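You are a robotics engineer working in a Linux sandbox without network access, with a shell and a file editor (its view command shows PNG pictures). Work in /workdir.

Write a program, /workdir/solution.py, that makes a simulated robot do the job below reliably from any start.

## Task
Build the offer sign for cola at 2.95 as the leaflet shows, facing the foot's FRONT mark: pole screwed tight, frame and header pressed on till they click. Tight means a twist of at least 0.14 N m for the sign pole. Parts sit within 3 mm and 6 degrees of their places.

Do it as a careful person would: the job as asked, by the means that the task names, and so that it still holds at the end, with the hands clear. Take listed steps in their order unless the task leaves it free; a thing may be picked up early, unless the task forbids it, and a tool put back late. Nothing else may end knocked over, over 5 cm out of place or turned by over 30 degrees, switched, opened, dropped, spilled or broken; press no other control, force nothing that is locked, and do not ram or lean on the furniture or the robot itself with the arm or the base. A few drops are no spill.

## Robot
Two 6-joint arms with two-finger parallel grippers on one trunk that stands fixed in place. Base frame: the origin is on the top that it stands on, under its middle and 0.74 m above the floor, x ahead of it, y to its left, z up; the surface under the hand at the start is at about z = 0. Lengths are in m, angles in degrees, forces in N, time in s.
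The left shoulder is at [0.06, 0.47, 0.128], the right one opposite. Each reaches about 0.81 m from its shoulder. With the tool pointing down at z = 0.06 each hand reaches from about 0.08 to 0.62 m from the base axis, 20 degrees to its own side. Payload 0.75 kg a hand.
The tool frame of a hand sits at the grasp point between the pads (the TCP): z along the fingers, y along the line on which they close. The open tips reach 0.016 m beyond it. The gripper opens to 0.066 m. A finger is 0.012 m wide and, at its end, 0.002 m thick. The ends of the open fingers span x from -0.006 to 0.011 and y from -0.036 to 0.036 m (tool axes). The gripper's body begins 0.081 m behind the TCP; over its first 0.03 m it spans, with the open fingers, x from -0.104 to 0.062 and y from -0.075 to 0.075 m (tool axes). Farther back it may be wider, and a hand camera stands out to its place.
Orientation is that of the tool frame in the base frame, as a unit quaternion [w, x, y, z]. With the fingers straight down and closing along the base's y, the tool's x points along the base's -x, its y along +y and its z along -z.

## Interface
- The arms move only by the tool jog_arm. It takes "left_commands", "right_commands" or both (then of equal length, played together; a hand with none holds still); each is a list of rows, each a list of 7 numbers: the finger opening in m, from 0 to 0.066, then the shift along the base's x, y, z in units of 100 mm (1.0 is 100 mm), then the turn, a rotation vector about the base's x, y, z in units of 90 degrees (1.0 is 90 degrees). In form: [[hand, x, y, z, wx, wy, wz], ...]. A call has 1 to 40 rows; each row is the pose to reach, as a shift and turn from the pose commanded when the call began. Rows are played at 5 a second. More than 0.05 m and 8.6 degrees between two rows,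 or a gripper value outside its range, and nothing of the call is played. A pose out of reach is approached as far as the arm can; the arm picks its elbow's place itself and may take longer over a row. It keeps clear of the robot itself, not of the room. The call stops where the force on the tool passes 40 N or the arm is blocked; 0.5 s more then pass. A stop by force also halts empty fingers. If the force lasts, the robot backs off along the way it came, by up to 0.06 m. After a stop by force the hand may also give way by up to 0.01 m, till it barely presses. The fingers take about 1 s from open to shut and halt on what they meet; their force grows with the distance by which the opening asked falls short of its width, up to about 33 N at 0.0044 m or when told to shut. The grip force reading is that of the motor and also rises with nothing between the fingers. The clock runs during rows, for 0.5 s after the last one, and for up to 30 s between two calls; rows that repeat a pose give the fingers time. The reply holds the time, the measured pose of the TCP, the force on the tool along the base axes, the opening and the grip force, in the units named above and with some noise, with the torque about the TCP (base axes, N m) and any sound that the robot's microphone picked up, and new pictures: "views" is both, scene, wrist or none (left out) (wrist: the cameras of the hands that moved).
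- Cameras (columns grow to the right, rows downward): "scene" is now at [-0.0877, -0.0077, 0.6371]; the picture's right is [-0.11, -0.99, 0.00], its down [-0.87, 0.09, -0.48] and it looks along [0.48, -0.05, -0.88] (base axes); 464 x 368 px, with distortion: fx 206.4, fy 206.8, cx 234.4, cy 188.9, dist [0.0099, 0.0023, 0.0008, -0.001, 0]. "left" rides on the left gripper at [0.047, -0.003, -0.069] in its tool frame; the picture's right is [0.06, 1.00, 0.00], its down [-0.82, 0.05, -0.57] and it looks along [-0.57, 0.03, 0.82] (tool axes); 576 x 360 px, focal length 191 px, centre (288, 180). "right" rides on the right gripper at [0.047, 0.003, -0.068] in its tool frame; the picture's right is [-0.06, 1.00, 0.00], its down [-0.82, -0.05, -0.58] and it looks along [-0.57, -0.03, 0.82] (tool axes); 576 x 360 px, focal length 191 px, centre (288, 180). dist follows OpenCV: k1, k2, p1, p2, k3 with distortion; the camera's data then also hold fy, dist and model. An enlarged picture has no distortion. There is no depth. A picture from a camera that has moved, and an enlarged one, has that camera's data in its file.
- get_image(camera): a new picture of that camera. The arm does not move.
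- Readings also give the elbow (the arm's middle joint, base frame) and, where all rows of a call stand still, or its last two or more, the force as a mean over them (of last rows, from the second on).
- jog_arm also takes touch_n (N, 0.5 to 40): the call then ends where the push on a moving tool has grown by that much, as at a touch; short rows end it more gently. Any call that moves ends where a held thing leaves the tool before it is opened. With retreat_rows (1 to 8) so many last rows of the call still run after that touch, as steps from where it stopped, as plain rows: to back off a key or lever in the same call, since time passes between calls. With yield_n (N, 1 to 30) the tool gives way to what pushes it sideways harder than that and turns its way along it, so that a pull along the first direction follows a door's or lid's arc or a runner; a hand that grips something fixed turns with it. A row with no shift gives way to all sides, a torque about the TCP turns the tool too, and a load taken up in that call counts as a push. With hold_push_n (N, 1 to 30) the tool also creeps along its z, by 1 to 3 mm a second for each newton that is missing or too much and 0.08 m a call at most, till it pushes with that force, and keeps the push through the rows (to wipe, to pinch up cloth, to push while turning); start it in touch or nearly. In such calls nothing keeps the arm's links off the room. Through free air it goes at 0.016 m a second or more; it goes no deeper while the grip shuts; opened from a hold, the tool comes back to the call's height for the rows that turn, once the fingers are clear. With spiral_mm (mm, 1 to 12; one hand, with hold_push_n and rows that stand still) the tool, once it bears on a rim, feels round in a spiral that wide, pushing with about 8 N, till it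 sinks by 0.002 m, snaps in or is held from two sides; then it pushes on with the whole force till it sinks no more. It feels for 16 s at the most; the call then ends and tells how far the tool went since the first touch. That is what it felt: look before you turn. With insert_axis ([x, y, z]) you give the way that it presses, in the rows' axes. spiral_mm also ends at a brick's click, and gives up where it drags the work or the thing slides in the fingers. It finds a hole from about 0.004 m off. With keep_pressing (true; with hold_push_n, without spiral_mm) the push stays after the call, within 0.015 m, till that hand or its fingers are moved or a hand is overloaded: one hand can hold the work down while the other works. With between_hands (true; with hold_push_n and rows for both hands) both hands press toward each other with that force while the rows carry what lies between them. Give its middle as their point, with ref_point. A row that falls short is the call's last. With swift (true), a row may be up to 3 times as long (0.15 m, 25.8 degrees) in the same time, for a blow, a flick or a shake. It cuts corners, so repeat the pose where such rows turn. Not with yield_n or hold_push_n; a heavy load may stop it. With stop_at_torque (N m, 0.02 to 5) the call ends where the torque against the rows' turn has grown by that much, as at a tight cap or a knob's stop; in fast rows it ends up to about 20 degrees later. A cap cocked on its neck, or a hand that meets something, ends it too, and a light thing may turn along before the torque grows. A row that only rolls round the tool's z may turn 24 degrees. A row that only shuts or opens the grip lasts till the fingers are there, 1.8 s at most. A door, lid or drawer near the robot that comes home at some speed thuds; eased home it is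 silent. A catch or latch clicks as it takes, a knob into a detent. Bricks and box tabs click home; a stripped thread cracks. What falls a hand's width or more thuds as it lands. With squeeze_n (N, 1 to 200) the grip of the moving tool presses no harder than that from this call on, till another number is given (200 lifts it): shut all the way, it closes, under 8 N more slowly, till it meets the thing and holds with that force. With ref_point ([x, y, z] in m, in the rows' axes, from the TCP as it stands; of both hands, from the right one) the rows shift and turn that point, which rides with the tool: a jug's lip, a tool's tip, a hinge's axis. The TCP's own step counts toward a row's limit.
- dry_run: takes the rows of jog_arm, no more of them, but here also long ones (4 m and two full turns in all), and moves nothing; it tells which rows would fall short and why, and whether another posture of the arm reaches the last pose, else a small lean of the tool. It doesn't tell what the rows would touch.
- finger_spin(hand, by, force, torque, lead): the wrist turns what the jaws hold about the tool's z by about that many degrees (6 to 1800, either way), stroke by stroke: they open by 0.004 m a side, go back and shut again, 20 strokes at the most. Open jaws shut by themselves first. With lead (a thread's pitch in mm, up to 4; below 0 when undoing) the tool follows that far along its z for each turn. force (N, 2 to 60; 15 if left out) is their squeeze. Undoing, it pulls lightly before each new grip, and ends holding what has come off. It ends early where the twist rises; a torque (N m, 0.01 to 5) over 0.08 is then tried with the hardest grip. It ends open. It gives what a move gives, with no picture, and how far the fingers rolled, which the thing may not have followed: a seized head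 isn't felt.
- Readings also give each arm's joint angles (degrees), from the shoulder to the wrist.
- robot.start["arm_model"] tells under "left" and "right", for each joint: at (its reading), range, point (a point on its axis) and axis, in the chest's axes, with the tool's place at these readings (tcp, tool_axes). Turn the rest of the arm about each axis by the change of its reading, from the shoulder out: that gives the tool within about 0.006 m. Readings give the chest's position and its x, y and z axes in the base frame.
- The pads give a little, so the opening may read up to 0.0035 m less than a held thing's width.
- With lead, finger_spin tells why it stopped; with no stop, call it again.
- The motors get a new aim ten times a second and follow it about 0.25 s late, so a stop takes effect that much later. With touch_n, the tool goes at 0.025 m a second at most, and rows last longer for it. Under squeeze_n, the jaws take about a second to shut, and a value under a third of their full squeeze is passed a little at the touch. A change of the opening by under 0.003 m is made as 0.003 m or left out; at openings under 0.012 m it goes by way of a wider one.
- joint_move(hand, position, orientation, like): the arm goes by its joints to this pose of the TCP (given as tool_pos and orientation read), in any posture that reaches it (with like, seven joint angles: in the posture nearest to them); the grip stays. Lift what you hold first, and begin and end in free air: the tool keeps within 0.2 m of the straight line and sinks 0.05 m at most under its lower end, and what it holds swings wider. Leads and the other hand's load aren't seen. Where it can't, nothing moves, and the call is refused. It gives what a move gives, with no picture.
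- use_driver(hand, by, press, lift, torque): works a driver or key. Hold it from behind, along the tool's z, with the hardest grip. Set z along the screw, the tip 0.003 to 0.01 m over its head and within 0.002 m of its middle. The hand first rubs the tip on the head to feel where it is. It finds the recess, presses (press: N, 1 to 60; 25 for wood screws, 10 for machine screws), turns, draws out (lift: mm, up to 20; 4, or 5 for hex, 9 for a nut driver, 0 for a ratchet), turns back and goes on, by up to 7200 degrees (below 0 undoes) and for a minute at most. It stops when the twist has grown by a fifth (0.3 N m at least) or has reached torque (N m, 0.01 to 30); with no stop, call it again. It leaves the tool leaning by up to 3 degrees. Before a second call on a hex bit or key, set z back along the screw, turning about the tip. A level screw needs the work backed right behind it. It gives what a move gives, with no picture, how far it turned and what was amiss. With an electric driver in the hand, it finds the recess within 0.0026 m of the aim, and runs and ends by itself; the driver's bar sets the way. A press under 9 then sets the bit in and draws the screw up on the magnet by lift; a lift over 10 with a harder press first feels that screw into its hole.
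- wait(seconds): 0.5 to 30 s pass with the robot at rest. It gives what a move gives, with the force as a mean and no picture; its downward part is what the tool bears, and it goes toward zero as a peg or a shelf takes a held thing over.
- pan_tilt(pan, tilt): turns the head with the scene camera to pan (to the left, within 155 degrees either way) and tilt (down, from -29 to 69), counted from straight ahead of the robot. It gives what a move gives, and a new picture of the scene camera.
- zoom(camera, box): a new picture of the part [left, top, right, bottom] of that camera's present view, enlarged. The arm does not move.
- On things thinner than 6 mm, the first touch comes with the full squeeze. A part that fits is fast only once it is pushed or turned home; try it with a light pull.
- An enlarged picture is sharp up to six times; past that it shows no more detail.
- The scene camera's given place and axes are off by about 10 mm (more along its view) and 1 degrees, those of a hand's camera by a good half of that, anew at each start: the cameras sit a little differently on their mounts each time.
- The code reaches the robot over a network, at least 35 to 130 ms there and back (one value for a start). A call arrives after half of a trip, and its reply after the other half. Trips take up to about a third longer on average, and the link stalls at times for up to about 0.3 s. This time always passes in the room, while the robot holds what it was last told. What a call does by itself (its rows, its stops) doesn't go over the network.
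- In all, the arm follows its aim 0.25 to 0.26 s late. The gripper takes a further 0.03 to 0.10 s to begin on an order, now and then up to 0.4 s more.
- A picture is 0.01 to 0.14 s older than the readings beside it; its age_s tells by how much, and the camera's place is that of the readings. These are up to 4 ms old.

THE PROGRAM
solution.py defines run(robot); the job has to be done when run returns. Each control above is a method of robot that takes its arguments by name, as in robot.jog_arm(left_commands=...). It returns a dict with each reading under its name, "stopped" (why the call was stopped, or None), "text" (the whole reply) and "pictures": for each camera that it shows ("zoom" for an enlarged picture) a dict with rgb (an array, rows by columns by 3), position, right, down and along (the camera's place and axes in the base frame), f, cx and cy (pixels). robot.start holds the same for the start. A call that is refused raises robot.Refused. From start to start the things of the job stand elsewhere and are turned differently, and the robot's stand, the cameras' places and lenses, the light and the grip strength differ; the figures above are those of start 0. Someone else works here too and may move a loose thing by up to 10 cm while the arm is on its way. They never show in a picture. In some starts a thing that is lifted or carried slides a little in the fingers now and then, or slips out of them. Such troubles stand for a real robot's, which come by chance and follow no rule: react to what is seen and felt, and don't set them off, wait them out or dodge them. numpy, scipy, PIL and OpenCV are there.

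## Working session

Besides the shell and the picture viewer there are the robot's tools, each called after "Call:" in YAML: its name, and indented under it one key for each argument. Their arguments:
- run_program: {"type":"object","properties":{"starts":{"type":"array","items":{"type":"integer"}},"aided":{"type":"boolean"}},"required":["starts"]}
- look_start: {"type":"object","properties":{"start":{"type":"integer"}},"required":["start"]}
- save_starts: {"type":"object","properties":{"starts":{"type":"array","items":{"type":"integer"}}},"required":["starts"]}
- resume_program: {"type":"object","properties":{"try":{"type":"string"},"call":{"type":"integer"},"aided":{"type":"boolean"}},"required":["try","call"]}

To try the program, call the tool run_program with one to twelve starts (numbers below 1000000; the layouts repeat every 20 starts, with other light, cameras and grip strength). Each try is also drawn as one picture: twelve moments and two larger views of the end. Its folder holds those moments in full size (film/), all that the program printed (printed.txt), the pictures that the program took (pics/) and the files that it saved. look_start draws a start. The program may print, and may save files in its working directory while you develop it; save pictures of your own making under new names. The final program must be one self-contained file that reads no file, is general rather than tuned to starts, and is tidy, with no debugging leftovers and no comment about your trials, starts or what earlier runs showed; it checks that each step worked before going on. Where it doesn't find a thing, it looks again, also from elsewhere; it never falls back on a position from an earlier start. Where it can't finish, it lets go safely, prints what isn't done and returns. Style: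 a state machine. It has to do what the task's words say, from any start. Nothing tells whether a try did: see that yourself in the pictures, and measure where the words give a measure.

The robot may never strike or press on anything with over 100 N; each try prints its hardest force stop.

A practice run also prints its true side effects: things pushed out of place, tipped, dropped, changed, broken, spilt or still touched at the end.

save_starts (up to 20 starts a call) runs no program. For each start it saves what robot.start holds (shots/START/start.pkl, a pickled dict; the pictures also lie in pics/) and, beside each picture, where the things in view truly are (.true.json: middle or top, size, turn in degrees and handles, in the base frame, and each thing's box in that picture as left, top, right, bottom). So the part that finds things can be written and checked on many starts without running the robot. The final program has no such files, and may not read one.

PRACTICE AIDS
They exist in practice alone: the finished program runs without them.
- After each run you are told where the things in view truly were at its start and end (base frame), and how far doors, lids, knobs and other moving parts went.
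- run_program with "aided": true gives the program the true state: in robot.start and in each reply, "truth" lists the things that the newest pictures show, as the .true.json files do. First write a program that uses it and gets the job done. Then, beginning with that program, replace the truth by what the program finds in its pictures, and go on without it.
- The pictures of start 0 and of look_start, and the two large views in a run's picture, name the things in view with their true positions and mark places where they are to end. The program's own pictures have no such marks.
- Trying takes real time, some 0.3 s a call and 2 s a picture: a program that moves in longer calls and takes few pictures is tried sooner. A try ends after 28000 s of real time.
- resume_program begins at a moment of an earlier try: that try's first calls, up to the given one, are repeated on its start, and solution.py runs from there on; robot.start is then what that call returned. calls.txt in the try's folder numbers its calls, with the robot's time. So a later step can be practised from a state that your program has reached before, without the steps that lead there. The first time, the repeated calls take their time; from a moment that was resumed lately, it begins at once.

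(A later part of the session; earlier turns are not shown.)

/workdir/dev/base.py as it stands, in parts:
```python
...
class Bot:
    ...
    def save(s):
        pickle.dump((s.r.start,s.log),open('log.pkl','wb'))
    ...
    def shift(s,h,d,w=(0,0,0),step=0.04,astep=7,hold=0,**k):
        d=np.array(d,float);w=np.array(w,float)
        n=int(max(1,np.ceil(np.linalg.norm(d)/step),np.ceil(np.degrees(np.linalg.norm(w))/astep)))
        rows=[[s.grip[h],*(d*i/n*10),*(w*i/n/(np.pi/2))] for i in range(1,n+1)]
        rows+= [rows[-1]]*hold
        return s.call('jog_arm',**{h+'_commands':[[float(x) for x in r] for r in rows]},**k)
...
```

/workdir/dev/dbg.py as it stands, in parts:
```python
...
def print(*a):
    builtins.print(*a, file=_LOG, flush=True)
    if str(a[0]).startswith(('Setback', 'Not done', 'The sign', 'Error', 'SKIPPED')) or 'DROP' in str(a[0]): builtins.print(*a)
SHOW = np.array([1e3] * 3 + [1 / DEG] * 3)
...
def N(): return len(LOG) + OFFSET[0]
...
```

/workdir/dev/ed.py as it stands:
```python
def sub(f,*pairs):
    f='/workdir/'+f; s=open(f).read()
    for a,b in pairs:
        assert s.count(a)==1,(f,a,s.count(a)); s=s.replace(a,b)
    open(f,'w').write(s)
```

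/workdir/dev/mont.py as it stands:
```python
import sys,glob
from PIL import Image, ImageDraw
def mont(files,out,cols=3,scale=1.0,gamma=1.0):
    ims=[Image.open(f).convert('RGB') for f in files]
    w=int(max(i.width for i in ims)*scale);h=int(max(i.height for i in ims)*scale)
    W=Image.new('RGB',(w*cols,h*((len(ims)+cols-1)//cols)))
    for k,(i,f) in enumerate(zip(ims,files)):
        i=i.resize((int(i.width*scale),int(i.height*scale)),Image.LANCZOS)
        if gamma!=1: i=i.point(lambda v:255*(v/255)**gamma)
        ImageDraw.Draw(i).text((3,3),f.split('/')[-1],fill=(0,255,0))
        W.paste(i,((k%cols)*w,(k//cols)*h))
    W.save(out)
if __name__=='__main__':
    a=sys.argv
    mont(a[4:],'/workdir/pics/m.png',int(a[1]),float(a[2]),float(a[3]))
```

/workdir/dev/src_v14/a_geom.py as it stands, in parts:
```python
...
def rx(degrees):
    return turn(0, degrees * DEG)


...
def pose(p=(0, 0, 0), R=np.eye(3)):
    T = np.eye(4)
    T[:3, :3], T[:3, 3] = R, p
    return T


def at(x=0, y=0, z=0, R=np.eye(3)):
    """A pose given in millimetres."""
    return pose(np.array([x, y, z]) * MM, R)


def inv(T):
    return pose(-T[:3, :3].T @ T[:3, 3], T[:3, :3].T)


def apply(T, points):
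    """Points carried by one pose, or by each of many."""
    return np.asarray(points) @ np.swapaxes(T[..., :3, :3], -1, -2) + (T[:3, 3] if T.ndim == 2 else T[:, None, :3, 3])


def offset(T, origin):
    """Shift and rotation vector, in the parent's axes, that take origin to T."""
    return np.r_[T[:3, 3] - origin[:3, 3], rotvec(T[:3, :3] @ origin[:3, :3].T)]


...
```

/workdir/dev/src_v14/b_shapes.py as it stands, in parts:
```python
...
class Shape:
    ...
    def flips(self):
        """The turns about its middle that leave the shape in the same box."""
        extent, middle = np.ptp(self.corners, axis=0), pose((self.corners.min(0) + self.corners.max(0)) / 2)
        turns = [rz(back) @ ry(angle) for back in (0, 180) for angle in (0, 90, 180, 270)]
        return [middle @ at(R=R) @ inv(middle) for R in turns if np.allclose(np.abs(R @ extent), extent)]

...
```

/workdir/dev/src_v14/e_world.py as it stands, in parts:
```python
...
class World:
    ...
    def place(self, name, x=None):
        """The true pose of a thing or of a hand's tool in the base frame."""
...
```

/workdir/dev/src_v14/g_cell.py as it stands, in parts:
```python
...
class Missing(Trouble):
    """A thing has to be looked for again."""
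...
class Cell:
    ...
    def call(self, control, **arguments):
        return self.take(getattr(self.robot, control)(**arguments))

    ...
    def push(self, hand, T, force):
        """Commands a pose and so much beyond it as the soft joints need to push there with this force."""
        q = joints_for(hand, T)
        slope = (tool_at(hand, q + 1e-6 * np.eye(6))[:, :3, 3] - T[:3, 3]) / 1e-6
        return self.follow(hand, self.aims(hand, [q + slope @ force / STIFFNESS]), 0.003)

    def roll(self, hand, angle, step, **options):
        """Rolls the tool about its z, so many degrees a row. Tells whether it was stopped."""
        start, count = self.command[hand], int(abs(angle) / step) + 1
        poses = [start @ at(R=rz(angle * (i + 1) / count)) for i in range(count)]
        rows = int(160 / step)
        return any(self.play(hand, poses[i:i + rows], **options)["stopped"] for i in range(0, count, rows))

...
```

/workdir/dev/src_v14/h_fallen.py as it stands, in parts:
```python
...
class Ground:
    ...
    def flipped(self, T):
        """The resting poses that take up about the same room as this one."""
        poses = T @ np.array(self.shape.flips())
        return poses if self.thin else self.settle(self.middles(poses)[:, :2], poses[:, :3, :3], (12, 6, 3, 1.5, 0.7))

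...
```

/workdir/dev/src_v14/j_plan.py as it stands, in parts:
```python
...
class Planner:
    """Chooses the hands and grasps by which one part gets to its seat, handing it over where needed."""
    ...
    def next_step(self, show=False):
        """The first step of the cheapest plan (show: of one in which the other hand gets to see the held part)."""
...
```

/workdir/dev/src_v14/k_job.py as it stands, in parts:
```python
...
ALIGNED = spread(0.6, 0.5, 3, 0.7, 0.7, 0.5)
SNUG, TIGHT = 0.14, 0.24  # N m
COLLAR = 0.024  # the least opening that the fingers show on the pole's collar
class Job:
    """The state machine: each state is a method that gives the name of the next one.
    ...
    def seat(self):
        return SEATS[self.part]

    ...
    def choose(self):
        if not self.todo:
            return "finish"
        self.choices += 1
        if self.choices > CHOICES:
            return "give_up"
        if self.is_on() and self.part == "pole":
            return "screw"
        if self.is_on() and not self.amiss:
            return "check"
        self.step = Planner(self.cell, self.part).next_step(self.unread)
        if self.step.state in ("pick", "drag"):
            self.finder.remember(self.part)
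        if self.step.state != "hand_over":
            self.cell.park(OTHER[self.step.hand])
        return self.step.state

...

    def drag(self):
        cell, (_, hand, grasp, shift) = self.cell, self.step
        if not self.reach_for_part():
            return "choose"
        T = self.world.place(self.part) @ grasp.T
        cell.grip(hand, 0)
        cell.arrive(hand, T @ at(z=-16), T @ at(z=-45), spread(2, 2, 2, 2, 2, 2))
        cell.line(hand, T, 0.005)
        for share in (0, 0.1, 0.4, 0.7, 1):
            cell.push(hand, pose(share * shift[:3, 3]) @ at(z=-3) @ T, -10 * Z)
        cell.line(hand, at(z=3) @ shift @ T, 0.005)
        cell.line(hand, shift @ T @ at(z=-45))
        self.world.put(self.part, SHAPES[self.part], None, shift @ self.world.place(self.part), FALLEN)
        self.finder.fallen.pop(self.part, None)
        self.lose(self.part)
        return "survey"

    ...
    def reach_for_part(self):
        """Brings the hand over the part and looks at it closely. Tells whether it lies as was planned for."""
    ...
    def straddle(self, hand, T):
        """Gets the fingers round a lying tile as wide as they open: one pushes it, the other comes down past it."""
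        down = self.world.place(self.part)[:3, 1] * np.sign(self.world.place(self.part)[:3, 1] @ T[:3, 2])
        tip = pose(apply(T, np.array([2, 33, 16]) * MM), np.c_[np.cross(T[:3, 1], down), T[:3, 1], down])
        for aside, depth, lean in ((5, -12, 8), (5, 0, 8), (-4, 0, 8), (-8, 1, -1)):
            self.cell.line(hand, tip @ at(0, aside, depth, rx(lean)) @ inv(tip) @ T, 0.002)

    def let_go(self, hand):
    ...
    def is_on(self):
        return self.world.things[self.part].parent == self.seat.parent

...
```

```bash
cd /workdir && awk '/== pick cola #935/,/== survey cola #960/' runs/062_start229/log.txt | cut -c1-220; awk '/== pick cola #1084/,/== give_up/' runs/062_start229/log.txt | cut -c1-220 | grep -v -E "sees (foot|holder|header)"; cat dev/x_drop2.py; python3 dev/mont.py 4 0.6 0.8 runs/062_start229/str_109[68].jpg runs/062_start229/str_110[02].jpg runs/062_start229/str_11[23]?.jpg runs/062_start229/str_116?.jpg
```

```text
== pick cola #935 t=2245.5 cpu=867 left pad [ 0.  -4.5 33. ] z [0.  1.  0.3] x [ 0.   0.3 -1. ] open 66
    #938 left sees foot: q 0.00 off [0. 0. 0. 0. 0. 0.] chi 0 REJECTED
    #938 left sees holder: q 0.00 off [0. 0. 0. 0. 0. 0.] chi 0 REJECTED
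    #938 left sees header: q 0.00 off [0. 0. 0. 0. 0. 0.] chi 0 REJECTED
    #938 examined cola by left: best 1.09 flipped 0.83 elsewhere 0.00 on None mid [154.9 248.5   1.9] z [0.4 0.9 0. ] y [ 0.  0. -1.] cpu 874
    #938 left sees cola: q 1.01 off [ 0.  0. -0.  0. -0.  0.] chi 0 
    #939 left reads cola: True turned [0. 0. 0.]
    #942 left sees cola: q 1.00 off [-0.5 -0.8  0.7 -0.  -0.   0. ] chi 1 
      there? False [  0.    0.2 -30.5  -0.1  -0.1  -0.3]
    #944 arrive left: [-2.   0.6  0.5] [-0.8  0.8 -1.1 -0.   0.  -0.3]
    #946 left sees cola: q 1.02 off [-0.7 -0.4  0.8 -0.1  0.1 -0.1] chi 2 
      there? True [-1.3  0.6  0.6 -0.  -0.1 -0.2]
    #947 straddle off [-0.2  1.6 -3.1  0.3  0.4 -0.3] F [-1.1, -3.2, -0.9]
    #949 straddle off [-1.7  1.8 -3.4  0.2  0.4  0.4] F [-2.3, 1.8, 18.9]
    #951 straddle off [ 0.5  9.8 -4.1 -0.6 -0.3  4.1] F [-13.6, 16.2, 23.2]
    #953 straddle off [ 2.2 -0.8 -9.   1.3  0.7 -0.4] F [-4.1, 5.7, 17.3]
    #955 left shut on 0.0 force 24.0
Setback in pick: the cola is not where it was.
== recover cola #955 t=2287.5 cpu=876 
== survey cola #960 t=2295.1 cpu=876 
== pick cola #1084 t=2549.1 cpu=990 left pad [ 0.  -4.5 33. ] z [0. 1. 0.] x [ 0.  0. -1.] open 66
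    #1087 examined cola by left: best 1.16 flipped 0.91 elsewhere 0.00 on None mid [129.8 239.7  -0.4] z [ 0.3  0.9 -0. ] y [-0.  0. -1.] cpu 995
    #1087 left sees cola: q 1.08 off [ 0.   0.  -0.1  0.1  0.   0. ] chi 0 
    #1088 left reads cola: True turned [0. 0. 0.]
    #1091 left sees cola: q 1.00 off [ 0.7 -0.2  1.6 -0.   0.   0.1] chi 3 
      there? False [  1.1   2.9 -26.4  -0.1  -0.5  -0.3]
    #1092 arrive left: [ 0.   0.5  0.9  0.  -0.5 -0. ]
    #1094 left sees cola: q 0.99 off [-0.1 -0.3  1.   0.1 -0.1 -0. ] chi 2 
      there? True [-0.2  0.6  1.8 -0.1 -0.5 -0. ]
    #1095 straddle off [ 0.9 -1.1 -1.4  0.1 -0.1 -0.2] F [0.4, -3.2, -1.2]
    #1097 straddle off [ 0.4  0.3 -2.1  0.2 -0.1 -0. ] F [-1.2, 5.7, 20.9]
    #1099 straddle off [ 1.7  8.8 -2.9 -0.5 -0.3  2.1] F [-10.7, 11.2, 20.8]
    #1101 straddle off [ 6.8 -3.4 -7.4  0.8  0.7  0.4] F [-4.1, 5.9, 17.0]
    #1103 left shut on 0.0 force 25.1
Setback in pick: the cola is not where it was.
== recover cola #1103 t=2586.3 cpu=997 
== survey cola #1108 t=2594.2 cpu=997 
    #1109 changes at [ 281.1 -206.4  107.5] [ 331.9 -306.5   17.8] [131.7 223.6  52.1] [ 150.6 -203.8   36.6] [ 160.9 -276.1   17.8]
    #1112 examined cola by left: best 1.05 flipped 0.90 elsewhere 0.00 on None mid [147.2 230.1  -1. ] z [ 0.3  1.  -0. ] y [ 0. -0. -1.] cpu 1003
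    #1112 left sees cola: q 1.05 off [ 3.6 -1.  -3.  -0.2 -0.7 -0. ] chi 3 
== pick cola #1112 t=2599.9 cpu=1005 left pad [ 0.  -4.5 33. ] z [0. 1. 0.] x [ 0.  0. -1.] open 66
    #1115 examined cola by left: best 1.01 flipped 0.75 elsewhere 0.00 on None mid [139.5 231.2  -0.1] z [0.3 1.  0. ] y [-0.  0. -1.] cpu 1011
    #1115 left sees cola: q 1.01 off [ 0.   0.  -0.1  0.1  0.   0. ] chi 0 
    #1116 left reads cola: True turned [0. 0. 0.]
    #1119 left sees cola: q 1.00 off [ 0.6 -0.2  1.  -0.  -0.1  0.1] chi 1 
      there? False [ -1.9   4.  -26.8  -0.3  -0.5   0. ]
    #1122 arrive left: [-1.8  2.1  1.7] [-0.6  2.4  0. ] [-0.9  0.7  1.5 -0.1 -0.1  0.1]
    #1124 left sees cola: q 1.00 off [-0.2 -0.6  0.9 -0.   0.  -0. ] chi 1 
      there? True [-1.4  0.7  2.4 -0.1 -0.1  0.1]
    #1125 straddle off [ 0.6  0.9 -1.9 -0.1  0.6  0. ] F [0.7, -3.2, -0.5]
    #1127 straddle off [-0.4  0.6 -1.8 -0.   0.3  0.1] F [-1.2, 2.9, 12.4]
    #1129 straddle off [ 1.8  9.2 -2.7 -0.7  0.1  3. ] F [-12.8, 14.8, 21.1]
    #1131 straddle off [ 5.1 -3.  -6.9  0.8  1.   0.4] F [-4.4, 6.8, 18.4]
    #1133 left shut on 0.0 force 25.7
Setback in pick: the cola is not where it was.
== recover cola #1133 t=2641.4 cpu=1012 
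== survey cola #1138 t=2649.3 cpu=1012 
    #1139 changes at [ 281.3 -203.1  120.5] [156.2 213.3  53.4] [ 159.4 -281.4   23.7] [ 148.1 -177.6   13.4] [ 151.5 -217.1   23.4]
    #1147 examined cola by scene: best 0.87 flipped 0.69 elsewhere 0.00 on None mid [166.8 225.8  -1.2] z [ 0.2  1.  -0. ] y [-0. -0. -1.] cpu 1019
    #1147 scene sees cola: q 0.87 off [ 0.4  0.4 -1.2  0.1 -0.2 -0. ] chi 0 
== pick cola #1147 t=2649.3 cpu=1020 left pad [ 0.  -4.5 33. ] z [0. 1. 0.] x [ 0.  0. -1.] open 66
    #1150 examined cola by left: best 1.20 flipped 0.95 elsewhere 0.00 on None mid [162.2 223.2  -1.2] z [0.2 1.  0. ] y [-0.  0. -1.] cpu 1026
    #1150 left sees cola: q 1.12 off [-0.   0.  -0.1  0.1 -0.  -0. ] chi 0 
    #1151 left reads cola: True turned [0. 0. 0.]
    #1154 left sees cola: q 1.01 off [ 0.2 -0.1  0.9 -0.  -0.2  0. ] chi 1 
      there? False [ -0.4  -0.2 -28.5  -0.1   0.1  -0.1]
    #1156 arrive left: [ 0.2  1.6 -0.1] [ 1.2  0.8 -0.6 -0.1 -0.3 -0.4]
    #1158 left sees cola: q 1.00 off [ 0.1 -0.3  0.6  0.  -0.1 -0. ] chi 1 
      there? True [ 1.   1.   0.4 -0.1 -0.4 -0.4]
    #1159 straddle off [ 1.6 -0.  -3.   0.2  0.5 -0.2] F [1.7, -3.4, -0.6]
    #1161 straddle off [ 0.6 -0.  -2.1 -0.   0.3  0. ] F [-2.2, 3.2, 14.4]
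    #1163 straddle off [ 2.9  8.4 -2.9 -0.5 -0.2  2.9] F [-10.8, 9.1, 12.6]
    #1165 straddle off [ 6.9 -3.7 -7.1  1.   0.9  0.1] F [-3.7, 5.4, 14.7]
    #1167 left shut on 0.0 force 22.9
Setback in pick: the cola is not where it was.
== give_up cola #1167 t=2689.4 cpu=1027 
# drops parts on purpose
import zlib as _z
PLAN = dict(cola=1, two=1, nine=1, five=1)
D = dict(rng=None, left=None, done={}, busy=False)
_job_init = Job.take_hold
def take_hold(self, hand, grasp):
    _job_init(self, hand, grasp)
    if D['rng'] is None: D['rng'] = np.random.default_rng(_z.crc32(np.round(self.world.place('foot'), 4).tobytes()))
    n = self.part
    if D['left'] is None and D['done'].get(n, 0) < PLAN.get(n, 0):
        r = D['rng']; D['left'] = int([r.integers(4, 9), r.integers(9, 20), r.integers(20, 110)][r.integers(3)]); print('    ARMED', n, D['left'])
Job.take_hold = take_hold
_press = Job.press
def press(self):
    D['left'] = None; return _press(self)
Job.press = press
_play = Cell.play
def play(self, hand, poses, **k):
    load = self.world.carried(hand)
    if D['left'] is None or D['busy'] or not load or self.opening[hand] != 0: return _play(self, hand, poses, **k)
    if len(poses) < D['left']:
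        D['left'] -= len(poses); return _play(self, hand, poses, **k)
    n, D['left'], D['busy'] = D['left'], None, True
    try:
        r = _play(self, hand, poses[:n], **k)
        if r['stopped']: return r
        D['done'][load[0]] = D['done'].get(load[0], 0) + 1
        print(f'    #{N()} DROP {load[0]} from', apply(self.world.place(load[0]), SHAPES[load[0]].corners.mean(0)) * 1e3)
        self.opening[hand] = min(self.grasp[hand].width + 0.012, 0.066); _play(self, hand, [self.command[hand]] * 4)
        self.opening[hand] = 0; r = _play(self, hand, [self.command[hand]] * 3)
    finally: D['busy'] = False
    return r | dict(stopped='dropped')
Cell.play = play
NAMES = dict(pole='sign pole', frame='price frame', header='sign header', cola='cola tile', two='number two tile', nine='number nine tile', five='number five tile')
_find = Survey.find
def find(self, name):
    r = _find(self, name); t = TRUTH.get(NAMES.get(name))
    if t and name in self.fallen: print(f'    #{N()} TRUTH {name}', np.array(t['centre']) * 1e3, 'yaw', t['yaw'], 'tilt', t['tilt'], 'found' if r else 'NOT FOUND')
    return r
Survey.find = find
_give_up = Job.give_up
def give_up(self):
    r = _give_up(self)
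    if self.part in TILES:
        print('SKIPPED', self.part); n = self.todo.pop(0); self.choices = 0; self.setbacks, self.unknown, self.unread, self.watcher, D['left'] = [], [], False, 'scene', None
        return 'choose'
    return r
Job.give_up = give_up
_straddle = Job.straddle
def straddle(self, hand, T):
    line = self.cell.line
    def l(h, U, pace):
        line(h, U, pace); print(f'    #{N()} straddle off', offset(inv(U) @ self.world.place(h), np.eye(4)) * SHOW, 'F', self.cell.readings[h + '_force'])
        p = self.cell.call('get_image', camera=h)['pictures'][h]['rgb']; Image.fromarray(p).save(f'str_{N():03d}.jpg')
    self.cell.line = l
    try: _straddle(self, hand, T)
    finally: del self.cell.line
Job.straddle = straddle
```

View /workdir/pics/m.png

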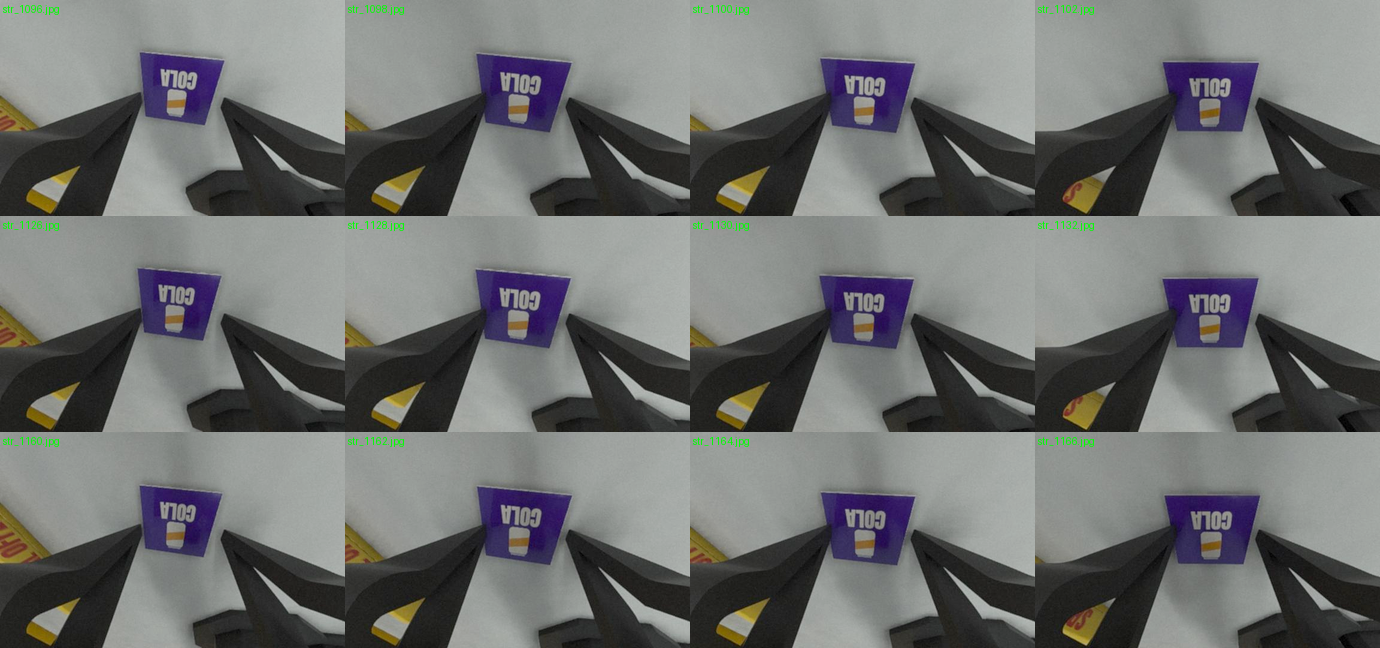

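```bash
cd /workdir && grep -n -E "straddle|shut on|== pick cola|DROP cola" runs/062_start227/log.txt | head -40 | cut -c1-200; grep -l straddle runs/*/printed.txt runs/*/log.txt 2>/dev/null | head -30
```

```text
24:    #36 right shut on 20.6 force 33.1
55:    #80 left shut on 27.2 force 33.1
65:    #101 right shut on 20.6 force 33.1
94:    #155 right shut on 28.0 force 19.0
98:    #165 right shut on 27.6 force 19.4
102:    #175 right shut on 27.6 force 19.3
106:    #186 right shut on 27.6 force 18.8
111:    #199 right shut on 27.6 force 33.2
128:    #225 left shut on 23.2 force 33.1
141:    #247 right shut on 23.6 force 33.0
172:== pick cola #297 t=566.2 cpu=85 right pad [ 0.  0. 60.] z [ 0.  0. -1.] x [1. 0. 0.] open 24
180:    #312 right shut on 2.8 force 33.2
203:    #336 DROP cola from [ 269.9 -101.4  211.7]
224:    #357 right shut on 0.0 force 25.7
245:    #384 right shut on 0.0 force 26.0
266:    #410 right shut on 0.0 force 26.1
287:    #436 right shut on 0.0 force 25.6
308:    #462 right shut on 0.0 force 25.6
329:    #488 right shut on 0.0 force 25.4
350:    #512 right shut on 0.0 force 25.3
374:    #537 right shut on 0.0 force 26.0
395:    #560 right shut on 0.0 force 25.9
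416:    #586 right shut on 0.0 force 25.8
437:    #610 right shut on 0.0 force 25.6
458:    #634 right shut on 0.0 force 25.7
480:    #659 right shut on 0.0 force 26.6
501:    #684 right shut on 0.0 force 25.3
517:== pick cola #704 t=1333.7 cpu=360 right pad [ 0.  -4.5 33. ] z [0. 1. 0.] x [ 0.  0. -1.] open 66
529:    #715 straddle off [ 0.3  2.9 -1.4  0.2  0.2 -0.3] F [-0.6, -3.3, -0.2]
530:    #717 straddle off [-0.2  2.5 -4.  -0.1  0.2  0.1] F [-1.0, -5.3, 24.9]
531:    #719 straddle off [ 0.4  7.5 -4.3 -1.   0.4  0.7] F [3.9, 5.8, 4.1]
532:    #721 straddle off [ 0.5  2.8 -5.3 -0.6  0.4  0.3] F [0.0, 0.4, 15.4]
533:    #723 right shut on 64.8 force 29.0
544:    #746 left shut on 2.8 force 33.2
558:    #773 right shut on 2.8 force 33.0
609:    #836 right shut on 2.8 force 33.1
660:    #879 left shut on 30.8 force 33.3
675:    #912 right shut on 2.8 force 33.3
722:    #980 right shut on 2.8 force 32.6
773:    #1011 right shut on 0.0 force 25.5
runs/036_start112/printed.txt
runs/036_start114/printed.txt
runs/039_start114/printed.txt
runs/062_start223/log.txt
runs/062_start227/log.txt
runs/062_start229/log.txt
```

```bash
cd /workdir && cp -r src dev/src_v14b && python3 - <<'EOF'
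exec(open('dev/ed.py').read())
sub('src/k_job.py',
("""        if self.is_on() and not self.amiss:
            return "check"
""", """        if self.is_on() and not self.amiss:
            self.step = self.step._replace(T=self.seat.T)
            return "check"
"""),
("""    def drag(self):
        cell, (_, hand, grasp, shift) = self.cell, self.step
        if not self.reach_for_part():
            return "choose"
""", """    def drag(self):
        \"\"\"Draws a lying part into the open, unless a close look shows that it can be taken where it is.\"\"\"
        cell, (_, hand, grasp, shift) = self.cell, self.step
        if not self.reach_for_part() or Planner(cell, self.part).next_step().state != "drag":
            return "choose"
"""),
("""        cell.line(hand, T, 0.005)
        for share in (0, 0.1, 0.4, 0.7, 1):
            cell.push(hand, pose(share * shift[:3, 3]) @ at(z=-3) @ T, -10 * Z)
        cell.line(hand, at(z=3) @ shift @ T, 0.005)
""", """        T = cell.touch_down(hand, T) @ T
        for share in (0, 0.1, 0.4, 0.7, 1):
            if cell.push(hand, pose(share * shift[:3, 3]) @ T, -10 * Z)["stopped"]:
                raise Missing(self.part, "does not slide")
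        cell.line(hand, at(z=3) @ shift @ T, 0.005)
"""),
("""        for aside, depth, lean in ((5, -12, 8), (5, 0, 8), (-4, 0, 8), (-8, 1, -1)):
            self.cell.line(hand, tip @ at(0, aside, depth, rx(lean)) @ inv(tip) @ T, 0.002)
""", """        over, beside, *rest = (tip @ at(0, aside, depth, rx(lean)) @ inv(tip) @ T for aside, depth, lean in STRADDLE)
        self.cell.line(hand, over, 0.002)
        rise = self.cell.touch_down(hand, beside)
        for T in rest:
            self.cell.line(hand, rise @ T, 0.002)
"""),
("""SNUG, TIGHT =""", """STRADDLE = ((5, -12, 8), (5, 0, 8), (5, -1.5, 8), (-7, -1.5, 8), (-11, -1, 2), (-13, 1, -1))  # aside, depth, lean
SNUG, TIGHT ="""))
sub('src/g_cell.py',
("""    def roll(self, hand, angle, step, **options):""", """    def touch_down(self, hand, T):
        \"\"\"Lowers the tool on to what lies under it at this pose. Gives the shift up to where it has come to rest.\"\"\"
        self.line(hand, T, 0.003)
        self.push(hand, at(z=-1) @ T, -3 * Z)
        return pose((self.world.place(hand) - T)[2, 3] * Z)

    def roll(self, hand, angle, step, **options):"""))
sub('src/h_fallen.py',
("""        poses = T @ np.array(self.shape.flips())
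""", """        poses = pose(-min(apply(T, self.points)[:, 2].min(), 0) * Z) @ T @ np.array(self.shape.flips())
"""))
EOF
cat dev/mk.py; sed -n '/^def thaw/,$p' dev/dbg.py
cat > dev/x_str.py <<'EOF'
_straddle = Job.straddle
def straddle(self, hand, T):
    line = self.cell.line
    def l(h, U, pace):
        line(h, U, pace); print(f'    #{N()} straddle off', offset(inv(U) @ self.world.place(h), np.eye(4)) * SHOW, 'F', self.cell.readings[h + '_force'])
        p = self.cell.call('get_image', camera=h)['pictures'][h]['rgb']; Image.fromarray(p).save(f'str_{N():03d}.jpg')
    self.cell.line = l
    try: _straddle(self, hand, T)
    finally: del self.cell.line
Job.straddle = straddle
EOF
python3 dev/mk.py runs/062_start229/state_453_choose_cola.pkl dev/x_str.py mount:cola
```

```text
"""mk.py [state.pkl] [extra.py] [state:part to stop at]: builds solution.py from src with the harness"""
import sys,glob,pickle,base64,zlib
s=''.join(open(f).read() for f in sorted(glob.glob('/workdir/src/[a-y]_*.py')))
if 'final' not in sys.argv:
    s+=open('/workdir/dev/dbg.py').read()
    for a in sys.argv[1:]:
        if a.endswith('.pkl'):
            raw=open(a,'rb').read(); s+='BLOB=%r\n'%base64.b64encode(zlib.compress(raw)).decode(); print('resume at call',pickle.loads(raw)['calls'])
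        elif a.endswith('.py'): s+=open(a).read()
        else: s+='STOP=%r\n'%(tuple(a.split(':')),)
open('/workdir/solution.py','w').write(s); compile(s,'solution.py','exec')
def thaw(robot, st):
    job = Job.__new__(Job); c = job.cell = Cell.__new__(Cell); w = job.world = c.world = World(); c.robot = robot
    c.__dict__.update(st['cell']); w.__dict__.update(st['world']); job.__dict__.update(st['job']); job.setbacks = [Trouble('resumed')] * (st['state'] == 'recover'); job.__dict__.setdefault('amiss', False); c.__dict__.setdefault('drag', {h: np.zeros(6) for h in HANDS}); job.finder = Survey(c)
    c.lens = {k: v | {'rgb': np.full(v['rgb'], 128)} for k, v in st['lens'].items()}; c.grasp = {k: Grasp(*g) for k, g in st['grasp'].items()}
    w.things = {n: Thing(SHAPES[n], *t) for n, t in st['things'].items()}
    job.__dict__.setdefault('unread', False); job.__dict__.setdefault('uncalibrated', []); job.__dict__.setdefault('choices', 0); job.finder.tried = st.get('tried', []); job.finder.fallen, job.finder.slots = st.get('finder', ({}, {n: w.things[n].reference if n in w.things and w.things[n].parent == 'holder' else at(*{'cola': (-40, 55), 'two': (52, 0), 'nine': (30, -55), 'five': (-52, 0)}.get(n, (0, 0)), 10) for n in TILES}))
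    job.finder.before = st.get('before')
    s = st['step']; job.step = s and Step(s[0], s[1], Grasp(*s[2]), s[3]); OFFSET[0] = st['calls']
    return job
def _wrap(name):
    f = getattr(Job, name)
    def g(self):
        tag = self.todo[0] if self.todo else ''
        if name != 'choose':
            s = self.step; more = ''
            if name in ('pick', 'drag', 'hand_over', 'mount'): more = f'{s.hand} pad {apply(s.grasp.T, [.002, 0, .008]) * 1e3} z {s.grasp.T[:3, 2]} x {s.grasp.T[:3, 0]} open {s.grasp.opening * 1e3:.0f}'
            print(f'== {name} {tag} #{N()} t={self.cell.readings["t"]} cpu={time.process_time():.0f}', more)
        pickle.dump(freeze(self) | dict(state=name), open(f'state_{N():03d}_{name}_{tag}.pkl', 'wb'))
        if (name, tag) == STOP: return 'done'
        try: return f(self)
        except Exception as e:
            if not isinstance(e, Trouble):
                import traceback; print('Error', traceback.format_exc()[-900:])
            raise
    setattr(Job, name, g)
for _n in ('survey', 'choose', 'pick', 'drag', 'hand_over', 'mount', 'press', 'screw', 'check', 'recover', 'start_over', 'give_up', 'finish'): _wrap(_n)
STOP = None; BLOB = None
def run(robot):
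    if BLOB:
        st = pickle.loads(zlib.decompress(base64.b64decode(BLOB))); thaw(robot, st).run(st['state'])
    else: Job(robot).run()
resume at call 453
```

Call:
resume_program:
  try: "062_start229"
  call: 453

```text
start 229: the program ran to its end; ended at 1458 s after 96 calls; force stops 0; side effects: offer cola is still touched; picture: runs/063_start229/film.png
truly, at the start (base frame, m): sign foot middle [0.197, 0.038, 0.016], turned -38.0 degrees; cola tile middle [0.292, -0.175, 0.043], turned -82.0 degrees; number two tile middle [0.25, -0.273, 0.043], turned -82.0 degrees; number nine tile middle [0.193, -0.259, 0.043], turned -82.0 degrees; number five tile middle [0.236, -0.17, 0.043], turned -82.0 degrees; sign pole middle [0.115, 0.242, 0.013], turned 101.0 degrees; price frame middle [0.313, 0.302, 0.042], turned -92.0 degrees; sign header middle [0.362, 0.243, 0.019], turned -87.0 degrees; leaflet middle [0.499, 0.119, 0.133], turned -92.0 degrees; number seven tile middle [0.243, -0.222, 0.043], turned -82.0 degrees; tea tile middle [0.303, -0.254, 0.043], turned -82.0 degrees; number three tile middle [0.184, -0.2, 0.043], turned -82.0 degrees; tile holder middle [0.243, -0.222, 0.011], turned -82.0 degrees
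truly, at the end (base frame, m): sign foot middle [0.194, 0.047, 0.016], turned -41.0 degrees; cola tile middle [0.283, 0.007, 0.247], turned -122.0 degrees; number two tile middle [0.249, -0.274, 0.043], turned -82.0 degrees; number nine tile middle [0.192, -0.26, 0.043], turned -82.0 degrees; number five tile middle [0.234, -0.171, 0.043], turned -82.0 degrees; sign pole middle [0.194, 0.047, 0.055], turned 133.0 degrees; price frame middle [0.194, 0.047, 0.123], turned -41.0 degrees; sign header middle [0.362, 0.243, 0.019], turned -87.0 degrees; leaflet middle [0.499, 0.119, 0.133], turned -92.0 degrees; number seven tile middle [0.242, -0.222, 0.043], turned -82.0 degrees; number three tile middle [0.183, -0.2, 0.043], turned -82.0 degrees; tea tile middle [0.302, -0.254, 0.043], turned -82.0 degrees; tile holder middle [0.242, -0.222, 0.011], turned -82.0 degrees
Setback in hand_over: the left arm has lost its load.
Not done: cola, two, nine, five, header.
```

```bash
cd /workdir && grep -v -E "sees (foot|holder|header)" runs/063_start229/log.txt | cut -c1-210 | head -90
```

```text
== drag cola #453 t=1300.6 cpu=3 left pad [  5.2 -13.2  38.3] z [ 0.4  0.9 -0.3] x [-0.3  0.4  0.9] open 30
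    #456 examined cola by left: best 0.97 flipped 0.73 elsewhere 0.00 on None mid [341.4 455.7  -0.6] z [0.3 0.9 0. ] y [-0.  0. -1.] cpu 10
    #456 left sees cola: q 0.89 off [ 0.9 -2.1 -2.9  0.5  0.1 -0. ] chi 2 
    #457 left reads cola: True turned [0. 0. 0.]
== pick cola #457 t=1310.7 cpu=11 left pad [ 0.  -4.5 33. ] z [0.  1.  0.3] x [ 0.  -0.3  1. ] open 66
    #460 examined cola by left: best 1.25 flipped 0.99 elsewhere 0.00 on None mid [341.1 456.5   0.2] z [0.3 0.9 0. ] y [-0.  0. -1.] cpu 17
    #460 left sees cola: q 1.17 off [-0.2  0.4 -2.1  0.2 -0.1  0.1] chi 1 
    #461 left reads cola: True turned [0. 0. 0.]
    #464 left sees cola: q 1.14 off [-0.1 -0.5  1.   0.1 -0.1  0. ] chi 1 
      there? False [  1.4  -2.9 -26.1   0.4   0.2   0. ]
    #465 arrive left: [ 0.1 -0.5  1.9  0.1 -0.2 -0.1]
    #467 left sees cola: q 1.11 off [-0.2 -0.2  0.8  0.1  0.1 -0. ] chi 2 
      there? True [ 0.3 -0.6  2.6 -0.1 -0.2  0. ]
    #468 straddle off [ 0.8  1.6 -1.  -0.1  0.2 -0.1] F [-2.9, 0.8, 0.4]
    #470 straddle off [ 0.3  1.4 -3.2 -0.6  0.1 -0.3] F [-1.7, -1.3, 15.7]
    #472 push -3: off [ 1.4 -1.1  3.7 -0.2 -1.1 -0.1] F [-4.4, -1.2, 21.1]
    #473 straddle off [ 0.1  1.2  0.4 -0.  -0.   0.6] F [-0.5, -0.6, 2.1]
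    #475 straddle off [ 0.6 -0.   0.3 -0.1 -0.2 -0.2] F [3.3, -1.9, -1.8]
    #477 straddle off [ 0.3  0.2 -0.3 -0.3  0.2 -0.2] F [3.3, -0.9, -1.1]
    #479 straddle off [ 0.9  0.9 -2.6 -0.6 -0.1  0.1] F [3.1, -1.8, 1.6]
    #481 left shut on 65.0 force 29.8
    #484 left sees cola: q 1.10 off [0.5 1.  1.2 0.4 0.5 0.1] chi 2 
== hand_over cola #484 t=1352.9 cpu=19 right pad [ 0.  0. 60.] z [-0.7  0.  -0.7] x [ 0.7  0.  -0.7] open 24
    #485 jog_arm t=1356.7 stopped=stopped in row 8 (left hand): the held thing left the tool; the commanded pose is now the measured one | 
Setback in hand_over: the left arm has lost its load.
== recover cola #485 t=1356.7 cpu=19 
== survey cola #488 t=1362.9 cpu=19 
    #489 changes at [371.  375.   54.2] [ 311.4 -202.7   80.2] [ 216.5 -285.6   21.7] [ 202.1 -222.5   22.1] [ 153.4 -222.    16.7]
    #497 examined cola by scene: best 0.89 flipped 0.73 elsewhere 0.00 on None mid [391.6 393.3  -0.3] z [-0.1  1.  -0. ] y [-0. -0. -1.] cpu 27
    #497 scene sees cola: q 0.89 off [ 1.6  1.4 -1.8 -1.   0.8 -0.1] chi 1 
== pick cola #497 t=1362.9 cpu=27 left pad [ 0.  -4.5 33. ] z [0.  1.  0.3] x [ 0.   0.3 -1. ] open 66
    #500 examined cola by left: best 1.05 flipped 0.79 elsewhere 0.00 on None mid [389.9 392.2   0.9] z [-0.1  1.   0. ] y [ 0.  0. -1.] cpu 34
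    #500 left sees cola: q 0.97 off [-0.1  0.6 -1.1  0.  -0.   0. ] chi 0 
    #501 left reads cola: True turned [0. 0. 0.]
    #504 left sees cola: q 0.99 off [ 0.1 -0.4  1.1 -0.  -0.1 -0.1] chi 1 
      there? False [  0.1   1.3 -26.5  -0.8  -0.1   0.2]
    #506 arrive left: [-2.6  0.5 -1.3] [-0.6  0.8  0.3 -0.3  0.1  0.1]
    #508 left sees cola: q 0.98 off [-0.2 -0.   0.5  0.1  0.1  0. ] chi 1 
      there? True [-0.4  0.7  0.9 -0.2  0.2  0. ]
    #509 straddle off [-0.   0.5 -1.2 -0.1  0.4  0.1] F [3.8, -1.6, -1.6]
    #511 straddle off [ 0.6  1.6 -3.5 -0.1  0.5  0.4] F [-0.7, -0.8, 9.0]
    #513 push -3: off [-1.8 -2.   3.9 -0.5  0.1 -0.8] F [-3.7, -1.8, 18.0]
    #514 straddle off [-0.3  3.2  1.  -0.8  0.1  0.1] F [-3.6, 2.0, 0.0]
    #516 straddle off [ 0.2 -1.4 -1.9 -0.   0.2  0.6] F [-3.1, 1.6, 0.3]
    #518 straddle off [ 0.8 -2.4 -1.   0.2  0.2  0.3] F [-4.3, 1.4, 1.3]
    #520 straddle off [-0.6 -2.8 -2.3  0.4  0.2  0.2] F [-2.9, 0.1, 2.8]
    #522 left shut on 65.0 force 29.1
    #525 left sees cola: q 1.02 off [-0.3  1.   0.7 -0.1 -0.5 -0.1] chi 1 
== hand_over cola #525 t=1410.8 cpu=36 right pad [ 0.  0. 60.] z [-0.7  0.  -0.7] x [ 0.7  0.  -0.7] open 24
    #528 left sees cola: q 1.03 off [ 0.1  0.1 -0.1 -0.2  0.   0. ] chi 1 
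    #532 right sees cola: q 0.87 off [-1.4 -6.2 -8.7 -1.1  0.3 -0.5] chi 3 
    #536 right sees cola: q 0.66 off [ 0.4  0.1  4.6  0.3 -0.9  0.3] chi 3 
    #539 right sees cola: q 0.74 off [ 0.4 -0.3  0.3 -0.  -0.  -0.1] chi 0 
      there? False [ -0.7   5.9 -28.1  -0.5  -0.4  -0.8]
    #540 arrive right: [-0.4 -0.6  1.4 -0.1  0.1 -0.1]
    #542 right sees cola: q 0.67 off [ 0.3 -0.3  0.   0.1  0.   0.1] chi 1 
      there? True [-0.7  0.   1.3 -0.1 -0.  -0. ]
    #544 right shut on 2.7 force 33.3
    #548 right sees cola: q 0.73 off [ 0.9 -0.2  0.4 -0.2  0.  -0.6] chi 1 
== mount cola #549 t=1458.5 cpu=39 right pad [-0.2  0.1 58.7] z [-0.7  0.  -0.7] x [ 0.7  0.  -0.7] open 24
Not done: cola, two, nine, five, header.
```

```bash
cd /workdir && python3 dev/mk.py final && cp solution.py dev/final_C.py && cp -r src dev/src_v15 && awk 'length>120' solution.py | head; python3 -m pyflakes solution.py 2>&1 | head; wc -l solution.py; cat dev/sum.py
```

```text
python3.13: No module named pyflakes
2396 solution.py
"""sum.py RUNPATTERN...: the notable events of runs"""
import re,sys,glob
for pat in sys.argv[1:]:
  for f in sorted(glob.glob(f'/workdir/runs/{pat}*/log.txt')):
    out=[];arr=[];L=open(f).read().split('\n')
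    for l in L:
        l=re.sub(r'\s+',' ',l).replace('. ',' ').replace('.]',']').replace('[ ','[').replace('-0 ','0 ').strip()
        m=re.match(r'== (\w+) (\w*) ?#(\d+) t=(\S+) cpu=\d+ ?(\w*)',l)
        if m:
            if m[1]=='pick' : out.append(f'\n {m[2]}#{m[3]}{m[5][0]}')
            elif m[1]=='drag': out.append('DRAG')
            elif m[1]=='hand_over': out.append('HO')
            elif m[1] in('recover','give_up'): out.append(m[1].upper()+'#'+m[3])
            elif m[1]=='finish': out.append('t='+m[4])
            continue
        m=re.match(r'#(\d+) (\w+) sees (\w+): q (\S+) off (\[.*?\]) chi (\d+) ?(.*)',l)
        if m and ('SLID' in m[7] or (int(m[6])>20 and 'REJ' not in m[7])): out.append(f'<#{m[1]} {m[2][0]}:{m[3]} q{m[4]} {m[5]} {m[7]}>')
        m=re.match(r'#(\d+) push (-?\d+): off \[(\S+) (\S+) (\S+) .*F \[(.*)\]',l)
        if m: out.append(f'p{m[2]}:z{m[5]}/{float(m[6].split(",")[2]):.0f}N')
        m=re.match(r'#(\d+) arrive',l)
        if m: arr.append(l.count('['))
        if 'Setback' in l or 'Not done' in l or 'built' in l or 'Error' in l: out.append('{'+l+'}')
        if 'heard' in l: out.append(l.split('heard: ')[1])
        if 'stopped=stopped' in l and 'torque' not in l: out.append('{'+l[:110]+'}')
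    print('=====',f.split('/')[-2],'arrivals',len(arr),'tries',sum(arr),'of 7:',arr.count(7),' '.join(out))
```

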